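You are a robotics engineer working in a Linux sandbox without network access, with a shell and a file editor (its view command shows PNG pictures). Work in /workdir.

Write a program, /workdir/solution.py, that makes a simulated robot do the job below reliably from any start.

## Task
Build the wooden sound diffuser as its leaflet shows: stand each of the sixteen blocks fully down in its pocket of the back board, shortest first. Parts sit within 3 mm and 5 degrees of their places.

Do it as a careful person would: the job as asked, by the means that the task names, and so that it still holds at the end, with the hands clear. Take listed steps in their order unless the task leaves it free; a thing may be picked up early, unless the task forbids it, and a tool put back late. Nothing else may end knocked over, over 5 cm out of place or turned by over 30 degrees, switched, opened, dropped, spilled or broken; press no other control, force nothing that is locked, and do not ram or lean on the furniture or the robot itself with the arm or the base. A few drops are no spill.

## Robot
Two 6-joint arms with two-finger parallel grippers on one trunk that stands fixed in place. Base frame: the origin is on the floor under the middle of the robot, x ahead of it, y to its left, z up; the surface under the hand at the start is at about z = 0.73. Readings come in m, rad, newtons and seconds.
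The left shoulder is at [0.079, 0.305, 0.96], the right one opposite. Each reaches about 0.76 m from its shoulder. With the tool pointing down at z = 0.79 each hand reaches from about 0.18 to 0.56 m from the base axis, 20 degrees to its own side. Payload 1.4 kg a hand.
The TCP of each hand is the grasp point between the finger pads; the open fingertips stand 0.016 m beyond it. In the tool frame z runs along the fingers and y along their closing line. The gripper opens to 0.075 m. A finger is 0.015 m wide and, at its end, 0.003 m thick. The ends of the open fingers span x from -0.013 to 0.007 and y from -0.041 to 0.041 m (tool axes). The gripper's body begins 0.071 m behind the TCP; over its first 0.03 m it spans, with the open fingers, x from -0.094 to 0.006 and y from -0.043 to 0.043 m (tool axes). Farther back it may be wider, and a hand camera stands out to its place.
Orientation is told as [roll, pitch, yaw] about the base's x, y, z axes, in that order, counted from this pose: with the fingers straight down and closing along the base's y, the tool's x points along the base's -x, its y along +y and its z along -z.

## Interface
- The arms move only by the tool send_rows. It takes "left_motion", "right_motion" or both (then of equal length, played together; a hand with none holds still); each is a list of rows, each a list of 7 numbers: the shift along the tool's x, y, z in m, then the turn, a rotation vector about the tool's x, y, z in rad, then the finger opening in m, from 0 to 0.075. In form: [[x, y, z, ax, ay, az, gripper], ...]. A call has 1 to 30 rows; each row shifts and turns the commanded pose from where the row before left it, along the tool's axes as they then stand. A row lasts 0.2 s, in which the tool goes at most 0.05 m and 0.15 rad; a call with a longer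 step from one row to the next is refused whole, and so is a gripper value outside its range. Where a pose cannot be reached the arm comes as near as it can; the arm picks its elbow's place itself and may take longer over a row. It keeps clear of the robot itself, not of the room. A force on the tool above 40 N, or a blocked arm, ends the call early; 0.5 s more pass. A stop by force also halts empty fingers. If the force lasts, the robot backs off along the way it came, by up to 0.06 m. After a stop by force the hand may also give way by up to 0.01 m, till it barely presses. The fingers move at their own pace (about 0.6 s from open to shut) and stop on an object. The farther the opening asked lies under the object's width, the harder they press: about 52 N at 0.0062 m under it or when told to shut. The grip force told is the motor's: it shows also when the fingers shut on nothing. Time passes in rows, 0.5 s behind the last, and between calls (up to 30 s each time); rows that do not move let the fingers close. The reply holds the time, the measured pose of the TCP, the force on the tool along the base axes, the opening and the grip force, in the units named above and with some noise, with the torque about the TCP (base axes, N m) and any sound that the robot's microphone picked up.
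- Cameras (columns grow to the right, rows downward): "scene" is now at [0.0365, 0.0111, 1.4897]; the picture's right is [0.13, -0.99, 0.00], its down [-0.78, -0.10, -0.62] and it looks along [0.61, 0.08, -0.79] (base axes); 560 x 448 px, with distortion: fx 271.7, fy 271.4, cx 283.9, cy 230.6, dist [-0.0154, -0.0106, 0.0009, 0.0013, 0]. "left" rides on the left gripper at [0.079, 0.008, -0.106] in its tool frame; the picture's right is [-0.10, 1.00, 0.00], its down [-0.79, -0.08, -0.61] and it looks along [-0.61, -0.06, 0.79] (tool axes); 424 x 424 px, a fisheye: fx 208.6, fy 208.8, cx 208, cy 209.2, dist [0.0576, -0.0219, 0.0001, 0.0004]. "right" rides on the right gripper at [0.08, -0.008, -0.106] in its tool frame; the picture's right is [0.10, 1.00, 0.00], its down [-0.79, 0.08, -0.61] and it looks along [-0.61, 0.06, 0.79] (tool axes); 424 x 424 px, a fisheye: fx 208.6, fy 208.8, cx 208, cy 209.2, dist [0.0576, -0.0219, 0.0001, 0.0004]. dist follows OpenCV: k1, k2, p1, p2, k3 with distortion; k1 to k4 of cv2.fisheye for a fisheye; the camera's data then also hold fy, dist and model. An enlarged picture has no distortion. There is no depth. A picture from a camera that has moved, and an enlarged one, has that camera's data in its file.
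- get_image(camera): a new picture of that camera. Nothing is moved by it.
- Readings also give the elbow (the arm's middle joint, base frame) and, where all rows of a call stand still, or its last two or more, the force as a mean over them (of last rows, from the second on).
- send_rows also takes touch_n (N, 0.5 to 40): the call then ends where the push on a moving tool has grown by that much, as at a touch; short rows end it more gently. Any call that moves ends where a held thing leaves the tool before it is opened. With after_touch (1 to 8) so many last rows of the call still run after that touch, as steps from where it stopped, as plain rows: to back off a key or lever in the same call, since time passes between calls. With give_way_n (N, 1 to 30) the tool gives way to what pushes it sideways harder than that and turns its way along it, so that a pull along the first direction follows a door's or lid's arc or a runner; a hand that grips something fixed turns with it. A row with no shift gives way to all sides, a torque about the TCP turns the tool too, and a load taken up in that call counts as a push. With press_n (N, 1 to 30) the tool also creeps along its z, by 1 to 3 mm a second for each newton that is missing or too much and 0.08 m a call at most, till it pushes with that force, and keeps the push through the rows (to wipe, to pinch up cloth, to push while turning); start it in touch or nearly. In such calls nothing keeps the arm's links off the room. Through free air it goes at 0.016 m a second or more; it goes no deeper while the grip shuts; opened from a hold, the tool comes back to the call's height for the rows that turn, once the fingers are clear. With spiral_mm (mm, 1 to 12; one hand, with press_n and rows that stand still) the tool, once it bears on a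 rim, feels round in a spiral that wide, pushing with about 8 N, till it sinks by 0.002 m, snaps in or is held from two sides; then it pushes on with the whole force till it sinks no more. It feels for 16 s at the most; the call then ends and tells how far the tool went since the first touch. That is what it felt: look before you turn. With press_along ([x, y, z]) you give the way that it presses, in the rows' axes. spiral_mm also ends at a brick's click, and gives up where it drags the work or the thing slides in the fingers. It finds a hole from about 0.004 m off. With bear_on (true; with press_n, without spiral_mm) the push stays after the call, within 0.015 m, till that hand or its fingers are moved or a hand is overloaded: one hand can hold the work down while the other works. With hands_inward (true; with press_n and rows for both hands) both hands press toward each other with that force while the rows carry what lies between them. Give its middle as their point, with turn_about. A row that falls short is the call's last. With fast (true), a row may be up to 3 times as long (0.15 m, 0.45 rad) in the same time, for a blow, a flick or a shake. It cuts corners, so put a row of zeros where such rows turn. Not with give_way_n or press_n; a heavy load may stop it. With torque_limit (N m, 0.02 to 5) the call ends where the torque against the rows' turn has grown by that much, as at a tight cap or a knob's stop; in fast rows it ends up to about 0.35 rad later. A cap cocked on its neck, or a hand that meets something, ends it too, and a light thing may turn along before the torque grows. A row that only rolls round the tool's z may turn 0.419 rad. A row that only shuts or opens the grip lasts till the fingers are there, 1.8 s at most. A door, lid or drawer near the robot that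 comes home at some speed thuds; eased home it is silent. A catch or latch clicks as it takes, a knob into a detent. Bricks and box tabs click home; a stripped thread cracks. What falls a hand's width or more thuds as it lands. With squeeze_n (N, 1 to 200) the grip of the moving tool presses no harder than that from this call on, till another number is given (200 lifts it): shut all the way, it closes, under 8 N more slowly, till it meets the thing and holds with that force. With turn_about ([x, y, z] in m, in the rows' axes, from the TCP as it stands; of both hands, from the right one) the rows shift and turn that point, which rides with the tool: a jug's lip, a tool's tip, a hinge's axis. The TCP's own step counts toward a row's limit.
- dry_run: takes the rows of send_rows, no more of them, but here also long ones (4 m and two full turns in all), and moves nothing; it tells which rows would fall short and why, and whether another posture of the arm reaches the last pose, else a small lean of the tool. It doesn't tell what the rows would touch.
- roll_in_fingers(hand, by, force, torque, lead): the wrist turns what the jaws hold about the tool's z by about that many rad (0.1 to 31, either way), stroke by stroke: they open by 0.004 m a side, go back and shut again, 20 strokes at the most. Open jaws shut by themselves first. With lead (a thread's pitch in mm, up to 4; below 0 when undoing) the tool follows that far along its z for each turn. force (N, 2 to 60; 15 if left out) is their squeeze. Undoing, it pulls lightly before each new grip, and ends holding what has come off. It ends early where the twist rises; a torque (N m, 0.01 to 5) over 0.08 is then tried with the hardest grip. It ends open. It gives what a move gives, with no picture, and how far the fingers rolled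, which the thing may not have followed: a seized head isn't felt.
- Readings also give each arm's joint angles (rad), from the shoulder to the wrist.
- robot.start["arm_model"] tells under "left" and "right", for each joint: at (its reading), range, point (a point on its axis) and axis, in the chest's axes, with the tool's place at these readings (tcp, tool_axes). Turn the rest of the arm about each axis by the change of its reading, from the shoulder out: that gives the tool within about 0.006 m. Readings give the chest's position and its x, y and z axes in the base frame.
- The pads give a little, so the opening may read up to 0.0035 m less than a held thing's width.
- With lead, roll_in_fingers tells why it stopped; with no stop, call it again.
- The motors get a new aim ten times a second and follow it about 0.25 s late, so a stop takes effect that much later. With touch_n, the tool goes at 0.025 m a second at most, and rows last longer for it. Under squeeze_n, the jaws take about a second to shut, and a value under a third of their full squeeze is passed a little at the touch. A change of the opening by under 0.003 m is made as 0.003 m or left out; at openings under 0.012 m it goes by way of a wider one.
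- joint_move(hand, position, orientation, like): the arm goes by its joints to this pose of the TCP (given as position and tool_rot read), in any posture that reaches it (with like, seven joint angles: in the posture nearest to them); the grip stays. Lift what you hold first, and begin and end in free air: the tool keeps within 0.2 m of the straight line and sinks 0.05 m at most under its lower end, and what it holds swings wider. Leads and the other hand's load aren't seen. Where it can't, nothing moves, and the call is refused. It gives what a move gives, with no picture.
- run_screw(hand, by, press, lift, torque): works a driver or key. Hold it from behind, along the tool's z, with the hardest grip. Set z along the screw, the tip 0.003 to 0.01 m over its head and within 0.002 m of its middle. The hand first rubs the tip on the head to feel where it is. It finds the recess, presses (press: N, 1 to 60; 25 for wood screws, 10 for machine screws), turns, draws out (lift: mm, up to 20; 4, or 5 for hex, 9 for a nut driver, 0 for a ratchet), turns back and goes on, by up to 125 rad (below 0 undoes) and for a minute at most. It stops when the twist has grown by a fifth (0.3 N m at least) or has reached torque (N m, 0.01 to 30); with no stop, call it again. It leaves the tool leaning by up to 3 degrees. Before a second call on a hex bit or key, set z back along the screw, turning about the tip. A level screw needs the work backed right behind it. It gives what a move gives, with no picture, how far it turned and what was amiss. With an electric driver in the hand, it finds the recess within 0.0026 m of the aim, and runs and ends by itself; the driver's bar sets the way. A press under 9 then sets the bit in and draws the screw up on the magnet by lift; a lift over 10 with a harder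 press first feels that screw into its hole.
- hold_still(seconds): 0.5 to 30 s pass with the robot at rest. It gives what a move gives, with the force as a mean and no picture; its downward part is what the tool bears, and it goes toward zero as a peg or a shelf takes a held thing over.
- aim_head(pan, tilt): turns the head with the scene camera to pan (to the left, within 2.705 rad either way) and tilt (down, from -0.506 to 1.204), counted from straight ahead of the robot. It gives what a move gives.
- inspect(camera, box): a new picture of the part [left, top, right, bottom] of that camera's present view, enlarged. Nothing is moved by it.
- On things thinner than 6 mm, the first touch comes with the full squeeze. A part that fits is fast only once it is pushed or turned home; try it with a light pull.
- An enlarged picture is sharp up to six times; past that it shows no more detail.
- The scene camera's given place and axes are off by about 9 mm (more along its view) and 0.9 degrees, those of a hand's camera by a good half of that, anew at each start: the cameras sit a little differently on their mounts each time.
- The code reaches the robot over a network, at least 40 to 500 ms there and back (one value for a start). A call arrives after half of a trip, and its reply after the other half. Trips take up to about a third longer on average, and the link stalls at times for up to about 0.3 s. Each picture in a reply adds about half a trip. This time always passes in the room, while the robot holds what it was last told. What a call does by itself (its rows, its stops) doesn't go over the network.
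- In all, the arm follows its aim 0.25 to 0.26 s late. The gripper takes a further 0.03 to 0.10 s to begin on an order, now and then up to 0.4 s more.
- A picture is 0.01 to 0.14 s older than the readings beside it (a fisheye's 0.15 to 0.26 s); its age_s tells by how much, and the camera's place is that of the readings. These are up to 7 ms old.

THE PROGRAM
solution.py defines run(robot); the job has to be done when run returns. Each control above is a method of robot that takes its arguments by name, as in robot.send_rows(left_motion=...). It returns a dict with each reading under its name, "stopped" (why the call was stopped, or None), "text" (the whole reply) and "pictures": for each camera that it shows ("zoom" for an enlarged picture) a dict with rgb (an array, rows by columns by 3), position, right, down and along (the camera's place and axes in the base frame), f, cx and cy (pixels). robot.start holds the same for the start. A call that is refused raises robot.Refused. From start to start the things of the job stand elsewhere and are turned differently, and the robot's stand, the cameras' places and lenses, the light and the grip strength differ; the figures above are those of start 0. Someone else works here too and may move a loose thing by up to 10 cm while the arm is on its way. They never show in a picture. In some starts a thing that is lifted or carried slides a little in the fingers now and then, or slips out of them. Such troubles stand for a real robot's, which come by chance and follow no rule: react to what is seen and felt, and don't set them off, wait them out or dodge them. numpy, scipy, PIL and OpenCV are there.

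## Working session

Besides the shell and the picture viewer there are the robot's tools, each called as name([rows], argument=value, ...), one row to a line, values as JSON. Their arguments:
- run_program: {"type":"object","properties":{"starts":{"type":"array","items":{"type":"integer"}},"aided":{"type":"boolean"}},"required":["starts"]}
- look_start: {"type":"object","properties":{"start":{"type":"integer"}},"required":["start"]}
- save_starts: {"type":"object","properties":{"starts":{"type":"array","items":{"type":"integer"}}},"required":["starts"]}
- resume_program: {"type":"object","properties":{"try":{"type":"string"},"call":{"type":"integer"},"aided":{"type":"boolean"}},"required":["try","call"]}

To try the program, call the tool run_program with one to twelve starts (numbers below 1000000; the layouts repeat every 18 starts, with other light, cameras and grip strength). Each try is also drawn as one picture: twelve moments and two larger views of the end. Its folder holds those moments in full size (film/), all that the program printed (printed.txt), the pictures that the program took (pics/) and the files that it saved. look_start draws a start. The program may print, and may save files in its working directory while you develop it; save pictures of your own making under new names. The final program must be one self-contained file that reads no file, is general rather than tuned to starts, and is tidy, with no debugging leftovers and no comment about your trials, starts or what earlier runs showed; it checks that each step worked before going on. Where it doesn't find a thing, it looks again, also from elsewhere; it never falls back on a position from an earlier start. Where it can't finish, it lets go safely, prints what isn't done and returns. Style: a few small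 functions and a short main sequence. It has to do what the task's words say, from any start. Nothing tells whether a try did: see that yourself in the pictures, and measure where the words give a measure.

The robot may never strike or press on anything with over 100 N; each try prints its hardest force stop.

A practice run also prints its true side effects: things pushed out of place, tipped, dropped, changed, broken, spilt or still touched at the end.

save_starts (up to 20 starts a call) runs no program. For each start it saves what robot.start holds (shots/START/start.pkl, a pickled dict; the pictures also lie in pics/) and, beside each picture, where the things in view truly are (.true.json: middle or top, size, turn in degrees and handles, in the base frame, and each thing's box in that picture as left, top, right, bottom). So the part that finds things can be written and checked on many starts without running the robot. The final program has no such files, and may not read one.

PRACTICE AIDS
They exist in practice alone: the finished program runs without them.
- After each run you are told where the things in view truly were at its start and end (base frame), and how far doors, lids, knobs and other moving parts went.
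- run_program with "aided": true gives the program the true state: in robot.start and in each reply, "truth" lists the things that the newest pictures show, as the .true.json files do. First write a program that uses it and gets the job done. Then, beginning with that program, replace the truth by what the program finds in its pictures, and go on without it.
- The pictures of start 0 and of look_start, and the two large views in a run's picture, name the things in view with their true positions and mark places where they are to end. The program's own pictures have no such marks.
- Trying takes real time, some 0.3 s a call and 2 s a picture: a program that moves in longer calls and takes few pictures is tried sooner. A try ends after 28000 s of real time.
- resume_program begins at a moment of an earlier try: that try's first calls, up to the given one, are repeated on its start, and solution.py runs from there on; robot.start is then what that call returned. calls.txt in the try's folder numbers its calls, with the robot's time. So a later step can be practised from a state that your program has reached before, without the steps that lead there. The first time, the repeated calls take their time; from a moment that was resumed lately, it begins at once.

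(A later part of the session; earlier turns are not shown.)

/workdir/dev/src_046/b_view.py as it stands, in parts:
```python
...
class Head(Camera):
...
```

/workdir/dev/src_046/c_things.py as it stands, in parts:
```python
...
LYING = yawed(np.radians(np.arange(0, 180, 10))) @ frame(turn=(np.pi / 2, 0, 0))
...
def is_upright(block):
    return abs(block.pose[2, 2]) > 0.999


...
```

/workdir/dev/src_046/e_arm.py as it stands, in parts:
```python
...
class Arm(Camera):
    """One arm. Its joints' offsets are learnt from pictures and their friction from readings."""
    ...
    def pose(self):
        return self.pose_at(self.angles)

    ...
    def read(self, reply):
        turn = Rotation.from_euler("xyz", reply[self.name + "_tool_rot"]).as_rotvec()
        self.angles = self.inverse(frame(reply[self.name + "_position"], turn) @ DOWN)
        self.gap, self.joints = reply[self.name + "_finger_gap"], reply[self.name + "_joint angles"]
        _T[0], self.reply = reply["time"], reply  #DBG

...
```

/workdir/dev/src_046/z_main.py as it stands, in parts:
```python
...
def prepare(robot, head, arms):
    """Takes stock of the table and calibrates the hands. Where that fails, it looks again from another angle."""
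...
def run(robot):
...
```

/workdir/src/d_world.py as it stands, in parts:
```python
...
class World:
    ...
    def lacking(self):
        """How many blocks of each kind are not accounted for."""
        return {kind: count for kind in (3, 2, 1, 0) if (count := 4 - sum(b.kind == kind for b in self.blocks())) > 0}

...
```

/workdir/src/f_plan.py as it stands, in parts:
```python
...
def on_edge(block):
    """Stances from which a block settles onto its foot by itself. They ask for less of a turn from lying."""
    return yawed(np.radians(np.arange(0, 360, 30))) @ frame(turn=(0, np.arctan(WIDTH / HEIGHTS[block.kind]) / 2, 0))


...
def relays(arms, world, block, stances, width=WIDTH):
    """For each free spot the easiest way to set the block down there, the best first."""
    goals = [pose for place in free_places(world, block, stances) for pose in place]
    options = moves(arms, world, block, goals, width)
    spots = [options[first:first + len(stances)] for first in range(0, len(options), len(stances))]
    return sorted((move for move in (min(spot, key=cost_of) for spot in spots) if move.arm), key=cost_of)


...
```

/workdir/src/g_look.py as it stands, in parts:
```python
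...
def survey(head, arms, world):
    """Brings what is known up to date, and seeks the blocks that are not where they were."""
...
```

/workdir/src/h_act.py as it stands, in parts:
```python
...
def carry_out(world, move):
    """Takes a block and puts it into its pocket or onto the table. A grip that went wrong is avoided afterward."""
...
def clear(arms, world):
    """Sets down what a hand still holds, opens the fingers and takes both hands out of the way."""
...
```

```bash
cd /workdir/dev; cat build.py; ls | tr '\n' ' ' | cut -c1-3000; cat lg; cat ly.py
```

```text
import sys,glob
final='final' in sys.argv
extra=[a for a in sys.argv[1:] if a.endswith('.py')]
files=sorted(glob.glob('/workdir/src/[a-y]_*.py'))+(extra or sorted(glob.glob('/workdir/src/z_*.py')))
text=''.join(open(f).read() for f in files)
if final: text=''.join(l for l in text.splitlines(True) if not l.rstrip().endswith('#DBG'))
else: text=text.replace('NAMES = (',open('/workdir/dev/dbg.py').read()+'\nNAMES = (',1)
if not final: text+='''

_run = run


def run(robot):
    import traceback
    try:
        _run(robot)
    except Exception as e:
        dbg("CRASH", traceback.format_exc()); print("CRASH", repr(e)[:150])
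'''
compile(text,'solution.py','exec'); open('/workdir/solution.py','w').write(text); print(len(text.splitlines()),'lines')
MUJOCO_LOG.TXT STATUS.md a1.py a2.py a3.py a4.py a5.py a6.py a7.py a8.py arm1.py b1.py b2.py b3.py b4.py b5.py b6.py b7.py b8.py b9.py build.py c1.py c1all c2.py c3.py c4.py c5.py c6.py c7.py c8.py cal0.pkl cols.npy cols2.npy d1.py d590.py dbg.py drop.py drop0.txt drop_last.txt drop_pv1.txt drop_pv2.txt drop_pv25.txt drop_pv3.txt drop_pv4.txt drop_pv5.txt drop_pv6.txt dry.npy dsum dsum_out.txt e1.py e2.py e646.py e652.py ed.py ev ex_common.py f1.py f2.py f3.py f4.py f5.py f6.py f652.py f7.py fake.py final_037.py final_040.py final_046.py frozen g652.py grip.py grip2.py grounds.pkl h.py hf.py kin.py lg lint.py ly.py m.py m0.png m1.png m2.png mm.py mont.py o1.txt o1_c1.txt o2.txt o2_c1.txt plot.py pm.py pv1.py pv12.py pv2.py pv25.py pv3.py pv4.py pv5.py pv6.py rp.py rp2.py s1.py s2.py s3.py s4.py s5.py shim.py sol_016.py sol_022.py sol_031.py sol_033.py sol_035.py sol_037dev.py src_017 src_023 src_025 src_030 src_031 src_033 src_037 src_040 src_045 src_046 st.py stereo.pkl t1.py t2.py t3.py t4.py t5.py t6.py t7.py t8.py t9.py tl.py truecam.pkl u1.py u10.py u11.py u12.py u2.py u3.py u4.py u5.py u6.py u7.py u8.py u9.py v1.py v2.py v3.py vis0.py w1.py w2.py z.png z1.png z2.png z_ex1.py z_ex10.py z_ex11.py z_ex12.py z_ex13.py z_ex14.py z_ex2.py z_ex3.py z_ex4.py z_ex5.py z_ex6.py z_ex7.py z_ex8.py z_ex9.py 
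#!/bin/bash
# lg RUN [grep -v pattern]
grep -v "${2:-XXXX}" /workdir/runs/$1/dbg.txt | sed 's/  */ /g; s/\[ /[/g; s/ \]/]/g' | cut -c1-230
from h import *
import os
if os.environ.get('OLD'): exec(open('src_046/f_plan.py').read())
res=[]
for s in map(int,sys.argv[1:]):
    out=[]
    for kind in (0,1,2,3):
      for rep in range(2):
        rng=np.random.default_rng(s*100+kind*10+rep); W,arms=true_world(s)
        keepn=1; due=[b for b in W.loose if b.kind==kind]; b=due[rng.integers(4)]
        W.loose=[o for o in W.loose if o.kind>kind]
        for p in range(16):
            if W.pattern[p]<kind: W.seated[p]=W.seat(p)
        for p in list(rng.permutation(W.vacant(kind)))[:3]: W.seated[int(p)]=W.seat(int(p))
        rel=W.relief()
        while 1:
            c=on_table(b._replace(pose=frame((*(b.pose[:2,3]+rng.normal(0,.05,2)),0))@yawed(rng.uniform(0,6.3))@LYING[0]))
            if shortfall(apply(c.pose,BLOCK_SHELL*(c.half+(.003,0,.003))),rel)<.001 and c.pose[0,3]>.19 and cv2.dilate(W.field,disc(10))[cell_of(c.pose[:3,3])]: break
        W.loose.append(c); n=0; t=time.time(); tag=''
        while n<9:
            m=next_move(arms,W,n<5); n+=1
            if m is None:
                n=-1; o=[x for x in W.loose if x.kind==kind][0]; w=in_the_way(arms,W,o); ax=o.pose[:2,2]
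                print('   NONE',s,NAMES[kind],repr(tag),o.pose[:2,3],'rel',(o.pose-W.board)[:2,3],'axis %.0f'%(np.degrees(np.arctan2(ax[1],ax[0]))%180),'way %.1f'%w[0],[(NAMES[x.kind],(x.pose-o.pose)[:2,3].round(2).tolist(),len(set_aside(arms,W,x))) for x in w[1]]); break
            if m.pocket is not None: break
            tag+='t' if not is_flat(m.block._replace(pose=m.goal)) else 'o' if m.block.kind!=kind else 'u' if abs(m.goal[2,2])>.9 else 'l'
            W=imagined(W,m)
        out.append('NONE' if n<0 else 'LOOP' if n>8 else tag or '.'); res.append((n,time.time()-t))
    print(s,' '.join(out),flush=True)
r=np.array(res); print('bad',((r[:,0]<0)|(r[:,0]>8)).sum(),'of',len(r),'moves %.2f'%r[(r[:,0]>0)&(r[:,0]<9),0].mean(),'max s %.0f'%r[:,1].max())
```

```bash
cd /workdir/dev; python - <<'EOF'
t=open('/workdir/src/z_main.py').read()
t=t[:t.index('def run(robot):')]+'''def run(robot):
    head, arms = Head(robot), [Arm(robot, name) for name in ("left", "right")]
    world = prepare(robot, head, arms)
    for kind in (1, 2, 3, 0):
        try:
            clear(arms, world); survey(head, arms, world)
            opts = [m for b in world.loose if b.kind == kind for m in relays(arms, world, b, LYING[::3])[:1]]
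            if not opts: print("no lay", kind); continue
            carry_out(world, min(opts, key=cost_of))
            clear(arms, world); survey(head, arms, world)
            b = [b for b in world.loose if b.kind == kind and not is_upright(b)]
            if not b: print("not lying", kind); continue
            opts = relays(arms, world, b[0], on_edge(b[0]))
            if not opts: print("no edge", kind); continue
            print("edge", kind, "cost %.1f" % opts[0].cost, opts[0].goal[:3, 3].round(3))
            carry_out(world, opts[0])
            clear(arms, world); survey(head, arms, world)
            print("after", kind, [(b.pose[:3, 3].round(3).tolist(), bool(is_upright(b))) for b in world.loose if b.kind == kind and norm((b.pose - opts[0].goal)[:2, 3]) < 0.05], world.lacking())
        except Mishap as m:
            print("mishap", kind, m)
'''
open('z_ex15.py','w').write(t)
EOF
python build.py z_ex15.py; grep -n "SPILL\|VERBOSE" dbg.py
```

```text
1767 lines
3:VERBOSE, SPILL = False, 0.0
```

run_program(starts=[630,635,640,652])

```text
start 630: the program ran to its end; ended at 456 s after 281 calls; force stops 0; side effects: none; picture: runs/048_start630/film.png
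truly, at the start (base frame, m): pale diffuser block middle [0.551, -0.213, 0.745], turned 97.0 degrees; pale diffuser block middle [0.586, -0.146, 0.745], turned -133.0 degrees; pale diffuser block middle [0.306, 0.13, 0.745], turned -100.0 degrees; pale diffuser block middle [0.592, -0.324, 0.745], turned 144.0 degrees; orange diffuser block middle [0.592, 0.196, 0.755], turned 45.0 degrees; orange diffuser block middle [0.454, -0.336, 0.755], turned 69.0 degrees; orange diffuser block middle [0.293, -0.2, 0.755], turned 63.0 degrees; orange diffuser block middle [0.327, 0.224, 0.755], turned -81.0 degrees; teal diffuser block middle [0.488, 0.133, 0.765], turned -56.0 degrees; teal diffuser block middle [0.46, -0.266, 0.765], turned -25.0 degrees; teal diffuser block middle [0.319, -0.296, 0.765], turned 146.0 degrees; teal diffuser block middle [0.494, 0.214, 0.765], turned 100.0 degrees; dark diffuser block middle [0.376, -0.213, 0.775], turned -95.0 degrees; dark diffuser block middle [0.562, 0.122, 0.775], turned -144.0 degrees; dark diffuser block middle [0.378, 0.118, 0.775], turned 22.0 degrees; dark diffuser block middle [0.574, 0.005, 0.775], turned -111.0 degrees
truly, at the end (base frame, m): pale diffuser block middle [0.551, -0.213, 0.745], turned 97.0 degrees; pale diffuser block middle [0.586, -0.146, 0.745], turned -133.0 degrees; pale diffuser block middle [0.306, 0.13, 0.745], turned -100.0 degrees; pale diffuser block middle [0.592, -0.324, 0.745], turned 144.0 degrees; orange diffuser block middle [0.592, 0.196, 0.755], turned 45.0 degrees; orange diffuser block middle [0.458, -0.338, 0.755], turned 63.0 degrees; orange diffuser block middle [0.293, -0.2, 0.755], turned 63.0 degrees; orange diffuser block middle [0.346, 0.227, 0.755], turned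 -89.0 degrees; teal diffuser block middle [0.488, 0.133, 0.765], turned -56.0 degrees; teal diffuser block middle [0.461, -0.266, 0.765], turned -26.0 degrees; teal diffuser block middle [0.575, -0.079, 0.765], turned -180.0 degrees; teal diffuser block middle [0.494, 0.214, 0.765], turned 100.0 degrees; dark diffuser block middle [0.336, -0.291, 0.75], turned 60.0 degrees; dark diffuser block middle [0.562, 0.122, 0.775], turned -144.0 degrees; dark diffuser block middle [0.378, 0.118, 0.775], turned 22.0 degrees; dark diffuser block middle [0.574, 0.005, 0.775], turned -111.0 degrees
edge 1 cost 0.9 [0.34 0.23 0.76]
after 1 [([0.348, 0.234, 0.755], True)] {}
edge 2 cost 3.0 [ 0.57 -0.07  0.77]
after 2 [([0.577, -0.074, 0.765], True)] {}
edge 3 cost 1.3 [ 0.44 -0.19  0.78]
mishap 3 stopped in row 10 (right hand): the held thing left the tool; the commanded pose is now the measured one
no lay 0

start 635: the program ran to its end; ended at 593 s after 357 calls; force stops 0; side effects: none; picture: runs/048_start635/film.png
truly, at the start (base frame, m): pale diffuser block middle [0.508, -0.295, 0.745], turned -60.0 degrees; pale diffuser block middle [0.574, 0.223, 0.745], turned 75.0 degrees; pale diffuser block middle [0.358, 0.205, 0.745], turned -104.0 degrees; pale diffuser block middle [0.597, -0.168, 0.745], turned -97.0 degrees; orange diffuser block middle [0.566, 0.002, 0.755], turned 174.0 degrees; orange diffuser block middle [0.292, -0.37, 0.755], turned -105.0 degrees; orange diffuser block middle [0.3, -0.217, 0.755], turned -162.0 degrees; orange diffuser block middle [0.589, -0.238, 0.755], turned -112.0 degrees; teal diffuser block middle [0.487, 0.113, 0.765], turned -81.0 degrees; teal diffuser block middle [0.404, -0.32, 0.765], turned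 -71.0 degrees; teal diffuser block middle [0.292, -0.299, 0.765], turned 32.0 degrees; teal diffuser block middle [0.588, 0.097, 0.765], turned 132.0 degrees; dark diffuser block middle [0.432, -0.233, 0.775], turned -106.0 degrees; dark diffuser block middle [0.452, 0.209, 0.775], turned -87.0 degrees; dark diffuser block middle [0.286, 0.117, 0.775], turned 84.0 degrees; dark diffuser block middle [0.589, -0.081, 0.775], turned -122.0 degrees
truly, at the end (base frame, m): pale diffuser block middle [0.508, -0.295, 0.745], turned -60.0 degrees; pale diffuser block middle [0.574, 0.223, 0.745], turned 75.0 degrees; pale diffuser block middle [0.495, 0.211, 0.745], turned -180.0 degrees; pale diffuser block middle [0.597, -0.168, 0.745], turned -97.0 degrees; orange diffuser block middle [0.566, 0.002, 0.755], turned 174.0 degrees; orange diffuser block middle [0.292, -0.37, 0.755], turned -105.0 degrees; orange diffuser block middle [0.326, -0.214, 0.755], turned -150.0 degrees; orange diffuser block middle [0.589, -0.238, 0.755], turned -112.0 degrees; teal diffuser block middle [0.487, 0.113, 0.765], turned -81.0 degrees; teal diffuser block middle [0.404, -0.32, 0.765], turned -71.0 degrees; teal diffuser block middle [0.555, 0.171, 0.765], turned -3.0 degrees; teal diffuser block middle [0.588, 0.097, 0.765], turned 132.0 degrees; dark diffuser block middle [0.432, -0.233, 0.775], turned -106.0 degrees; dark diffuser block middle [0.431, 0.176, 0.775], turned -179.0 degrees; dark diffuser block middle [0.286, 0.118, 0.775], turned 86.0 degrees; dark diffuser block middle [0.589, -0.081, 0.775], turned -122.0 degrees
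edge 1 cost 1.6 [ 0.33 -0.23  0.76]
after 1 [([0.327, -0.226, 0.755], True)] {}
edge 2 cost 2.3 [0.55 0.15 0.77]
after 2 [([0.556, 0.16, 0.765], True)] {}
edge 3 cost 1.2 [0.43 0.16 0.78]
after 3 [([0.432, 0.166, 0.775], True)] {}
edge 0 cost 3.4 [0.5  0.21 0.75]
after 0 [([0.498, 0.201, 0.745], True)] {}

start 640: the program ran to its end; ended at 633 s after 363 calls; force stops 0; side effects: none; picture: runs/048_start640/film.png
truly, at the start (base frame, m): pale diffuser block middle [0.514, -0.21, 0.745], turned -87.0 degrees; pale diffuser block middle [0.596, -0.061, 0.745], turned 27.0 degrees; pale diffuser block middle [0.338, 0.194, 0.745], turned 111.0 degrees; pale diffuser block middle [0.577, -0.179, 0.745], turned -157.0 degrees; orange diffuser block middle [0.427, 0.126, 0.755], turned -160.0 degrees; orange diffuser block middle [0.421, -0.197, 0.755], turned 24.0 degrees; orange diffuser block middle [0.283, -0.313, 0.755], turned 92.0 degrees; orange diffuser block middle [0.551, -0.274, 0.755], turned -119.0 degrees; teal diffuser block middle [0.602, 0.204, 0.765], turned -88.0 degrees; teal diffuser block middle [0.284, -0.208, 0.765], turned -62.0 degrees; teal diffuser block middle [0.39, -0.328, 0.765], turned -68.0 degrees; teal diffuser block middle [0.583, 0.083, 0.765], turned -74.0 degrees; dark diffuser block middle [0.461, -0.308, 0.775], turned -84.0 degrees; dark diffuser block middle [0.423, 0.204, 0.775], turned 142.0 degrees; dark diffuser block middle [0.528, 0.183, 0.775], turned 179.0 degrees; dark diffuser block middle [0.5, 0.114, 0.775], turned 55.0 degrees
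truly, at the end (base frame, m): 
edge 1 cost 1.7 [0.44 0.15 0.76]
after 1 [([0.433, 0.14, 0.755], True)] {}
edge 2 cost 1.4 [ 0.36 -0.24  0.77]
after 2 [([0.359, -0.228, 0.765], True)] {}
edge 3 cost 1.7 [0.35 0.13 0.78]
after 3 [([0.351, 0.125, 0.775], True)] {}
edge 0 cost 1.6 [0.34 0.21 0.75]
after 0 [([0.344, 0.205, 0.745], True)] {}

start 652: the program ran to its end; ended at 376 s after 233 calls; force stops 0; side effects: none; picture: runs/048_start652/film.png
truly, at the start (base frame, m): pale diffuser block middle [0.344, -0.193, 0.745], turned -12.0 degrees; pale diffuser block middle [0.474, 0.177, 0.745], turned 137.0 degrees; pale diffuser block middle [0.315, 0.114, 0.745], turned -38.0 degrees; pale diffuser block middle [0.476, -0.212, 0.745], turned -31.0 degrees; orange diffuser block middle [0.383, 0.12, 0.755], turned -91.0 degrees; orange diffuser block middle [0.182, -0.228, 0.755], turned -156.0 degrees; orange diffuser block middle [0.185, -0.373, 0.755], turned 0.0 degrees; orange diffuser block middle [0.488, 0.011, 0.755], turned -90.0 degrees; teal diffuser block middle [0.477, -0.085, 0.765], turned 156.0 degrees; teal diffuser block middle [0.504, -0.301, 0.765], turned 82.0 degrees; teal diffuser block middle [0.253, -0.206, 0.765], turned -138.0 degrees; teal diffuser block middle [0.477, 0.094, 0.765], turned 132.0 degrees; dark diffuser block middle [0.248, -0.331, 0.775], turned 111.0 degrees; dark diffuser block middle [0.387, 0.185, 0.775], turned -88.0 degrees; dark diffuser block middle [0.234, 0.143, 0.775], turned -19.0 degrees; dark diffuser block middle [0.411, -0.264, 0.775], turned -179.0 degrees
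truly, at the end (base frame, m): pale diffuser block middle [0.344, -0.193, 0.745], turned -12.0 degrees; pale diffuser block middle [0.474, 0.177, 0.745], turned 137.0 degrees; pale diffuser block middle [0.315, 0.114, 0.745], turned -38.0 degrees; pale diffuser block middle [0.476, -0.212, 0.745], turned -31.0 degrees; orange diffuser block middle [0.383, 0.12, 0.755], turned -91.0 degrees; orange diffuser block middle [0.182, -0.228, 0.755], turned -156.0 degrees; orange diffuser block middle [0.185, -0.373, 0.755], turned 0.0 degrees; orange diffuser block middle [0.488, 0.011, 0.755], turned -90.0 degrees; teal diffuser block middle [0.477, -0.085, 0.765], turned 156.0 degrees; teal diffuser block middle [0.504, -0.301, 0.765], turned 82.0 degrees; teal diffuser block middle [0.324, -0.278, 0.765], turned -59.0 degrees; teal diffuser block middle [0.477, 0.094, 0.765], turned 132.0 degrees; dark diffuser block middle [0.248, -0.331, 0.775], turned 111.0 degrees; dark diffuser block middle [0.387, 0.185, 0.775], turned -88.0 degrees; dark diffuser block middle [0.244, 0.147, 0.775], turned -28.0 degrees; dark diffuser block middle [0.411, -0.264, 0.775], turned -179.0 degrees
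no lay 1
edge 2 cost 2.1 [ 0.32 -0.29  0.77]
after 2 [([0.325, -0.284, 0.765], True)] {}
edge 3 cost 1.3 [0.23 0.14 0.78]
after 3 [([0.244, 0.143, 0.775], True)] {}
no lay 0
```

```bash
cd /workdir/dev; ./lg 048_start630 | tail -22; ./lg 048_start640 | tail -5
```

```text
428 p102 look left score 0.83 fix [-3. 1.2 7. 0.7 0.2 0.2]
428 p102 travel left choice 0 of 1 z [1013.27 1015.72 1017.67 1019.1 1020.]
430 p103 look left score 0.83 fix [0.4 0.9 -0.4 -0.3 0.4 0.2]
430 p103 travel left choice 0 of 1 z [1014.3 1015.76 1017.2 1018.61 1020.]
432 p104 look left score 0.83 fix [0.7 0.2 -1.5 -0.2 -0.3 -0.3]
432 p104 travel left choice 0 of 1 z [1021.85 1016.01 1010.43 1005.1 1000.]
436 p104 RESET [3.6 0.1 -2. -0.2 -0.4 -0.5]
436 p104 travel right choice 0 of 1 z [1000.31 1014.19 1028.78 1044.05 1060.]
439 p105 look right score 0.77 fix [1.8 0.3 -4.4 -0.1 0. 0.3]
439 p105 travel right choice 0 of 1 z [1063.1 1063.01 1062.46 1061.46 1060.]
441 p106 look right score 0.77 fix [-1.5 2.7 0.4 0.3 -0.1 -0.3]
441 p106 travel right choice 0 of 1 z [1062.13 1061.73 1061.24 1060.67 1060.]
443 p107 look right score 0.76 fix [0. 0.6 -2.3 0. -0.1 -0.1]
443 p107 travel right choice 0 of 1 z [1060.63 1055.91 1047.49 1035.47 1020.]
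447 p108 look right score 0.82 fix [1.6 -4.2 5. -0.6 0. 0.1]
447 p108 travel right choice 0 of 1 z [1015.57 1017.26 1018.56 1019.48 1020.]
449 p109 look right score 0.81 fix [0.9 -0.9 -0.6 0.3 -0. 0.]
449 p109 travel right choice 0 of 1 z [1020.29 1020.29 1020.24 1020.14 1020.]
451 p110 look right score 0.84 fix [-1.4 0.6 0.1 0.1 -0. -0.]
451 p110 travel right choice 0 of 1 z [1022.65 1015.26 1009.02 1003.93 1000.]
456 p110 RESET [0. -0.1 0.1 -0. -0. -0.]
456 p110 survey 0 16 {} 
626 p143 travel right choice 0 of 1 z [1018.69 1019.09 1019.44 1019.74 1020.]
628 p144 look right score 0.77 fix [0.7 -3. -0.2 -0. -0. 0.3]
628 p144 travel right choice 0 of 1 z [1021.38 1014.14 1008.16 1003.44 1000.]
633 p144 RESET [0. -0.6 0.1 0. 0. -0.1]
633 p144 survey 0 16 {} 
```

View /workdir/runs/048_start640/film.png

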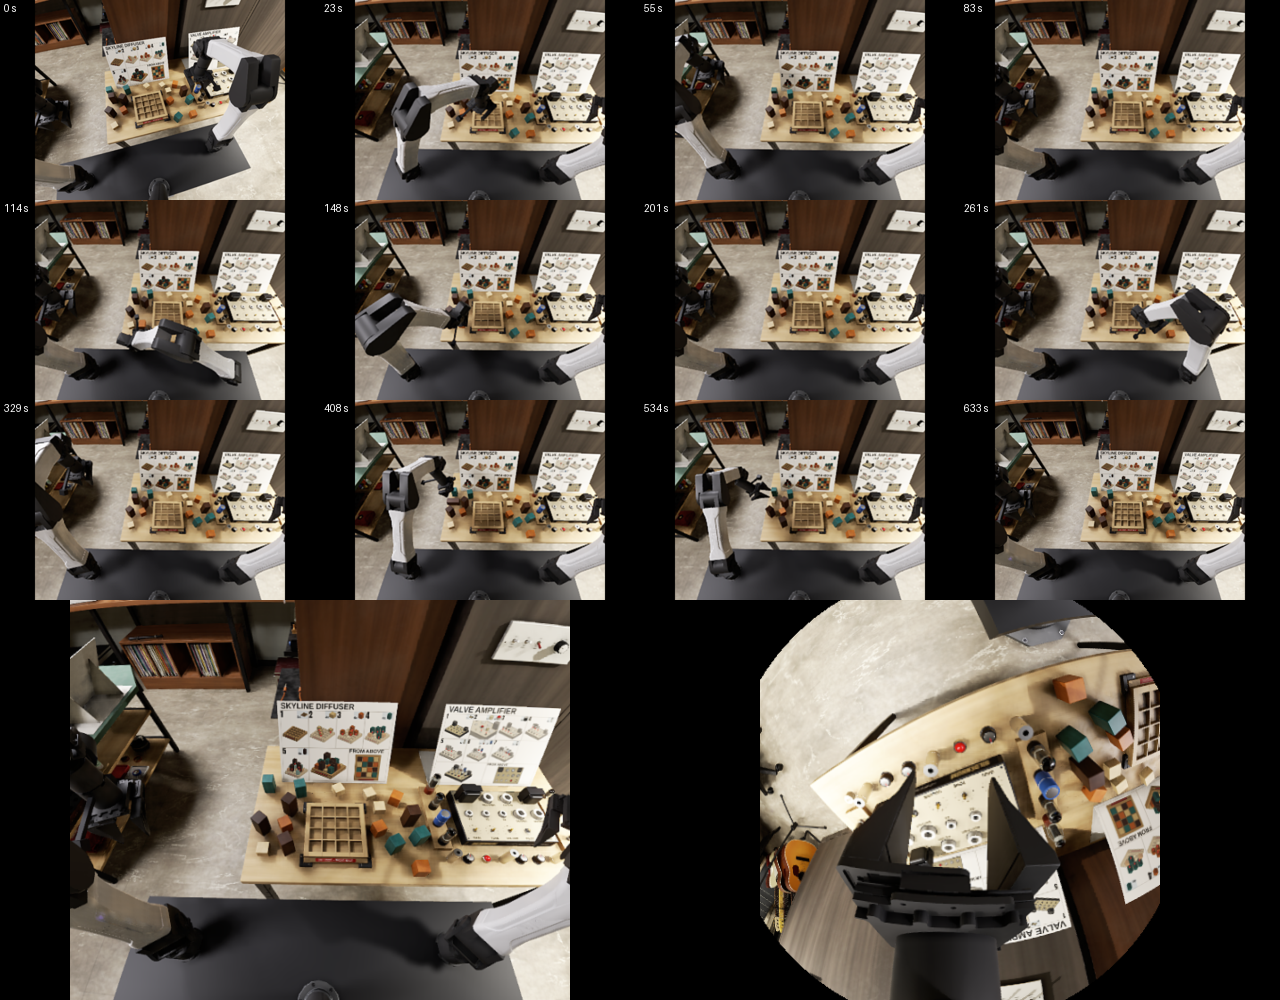

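```bash
cd /workdir/dev; ./lg 048_start630 | grep -n "MOVE\|held\|gap\|set down\|travel right\|FOUND\|LOST\|SECOND\|stances" | tail -40 | head -32; grep -n "left the tool" -B3 -A3 ../runs/048_start630/calls.txt | cut -c1-220
```

```text
136:259 p62 travel right choice 0 of 1 z [999.74 942.8 892.82 869.54 867.41]
141:273 p64 gap 39.2
142:275 p65 held kept 1.00 [-1.5 -0.2 0.1] slid 1.00 [-1.9 0.4 0.2] pieces 22
143:275 p65 travel right choice 5 of 7 z [870.41 897.21 842.27 843.06 815.56]
145:285 p67 held kept 0.95 [0.1 0.1 -0.] slid 0.95 [0.1 0.1 -0.1] pieces 22
146:290 p67 set down [0.8 -2.8 -0. -1. -0.8 -0.1]
147:296 p67 travel right choice 0 of 1 z [868.07 875.51 918.8 959.68 1000.]
151:302 p70 FOUND teal [0.58 -0.07 0.76] [0. -0. 1.]
166:323 p76 travel right choice 0 of 1 z [999.9 1013.88 1028.58 1043.96 1060.]
168:325 p77 travel right choice 0 of 1 z [1066.18 1065.54 1064.3 1062.45 1060.]
170:328 p78 travel right choice 0 of 1 z [1062.03 1061.72 1061.29 1060.71 1060.]
172:330 p79 travel right choice 0 of 1 z [1056.55 1052.47 1044.95 1034.08 1020.]
174:333 p80 travel right choice 0 of 1 z [1013.63 1015.8 1017.59 1018.99 1020.]
176:336 p81 travel right choice 0 of 1 z [1021.4 1021.11 1020.77 1020.4 1020.]
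178:338 p82 travel right choice 0 of 1 z [1019.2 1012.52 1007.09 1002.92 1000.]
183:342 p84 MOVE dark right None 3.3 [0.38 -0.21 0.77] lean 50 [0.35 -0.29]
184:342 p84 travel right choice 0 of 1 z [1000.28 953.27 917.81 892.3 873.4]
189:355 p86 gap 39.4
190:357 p87 held kept 1.00 [-0.3 -0.6 -0.] slid 1.00 [-0.2 -0.6 0.] pieces 10
191:357 p87 travel right choice 1 of 7 z [853.22 841.69 829.62 804.25 796.11]
193:369 p89 set down [0.7 -2.4 -4.6 -0.3 1.8 -0.4]
194:374 p89 travel right choice 0 of 1 z [866.3 875.36 877.29 936.67 1000.]
198:381 p91 MOVE dark right None 1.3 [0.36 -0.29 0.75] lean -43 [0.44 -0.19]
199:381 p91 travel right choice 0 of 1 z [1000.25 947.05 895.2 872.68 867.41]
204:393 p93 gap 39.2
205:395 p94 held kept 1.00 [-1. 0.4 0.] slid 1.00 [-1. 0.4 0.] pieces 24
206:395 p94 travel right choice 1 of 7 z [792.62 833.13 810.09 810.97 822.48]
208:405 p94 travel right choice 0 of 1 z [877.09 903.92 934.52 966.99 1000.]
212:409 p96 travel right choice 0 of 1 z [998.46 972.16 945.97 920.38 895.87]
214:414 p98 stances [(0.87, np.False_), (0.29, np.True_), (0.87, np.False_)]
215:414 p98 SECOND [0.34 -0.29 0.75] [-0. 1. 0.] 0.90 -> 0.87 0.88 moved 1 True
216:414 p98 FOUND dark [0.34 -0.29 0.75] [0. 1. 0.]
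```

```bash
cd /workdir; python dev/build.py final; python dev/lint.py; cp solution.py dev/final_049.py; rm -rf dev/src_049; cp -r src dev/src_049; grep -c "DBG\|dbg" solution.py
```

```text
1640 lines
undefined set()
unused {None, '_', 'run'}
attrs stored only set()
long []
0
```

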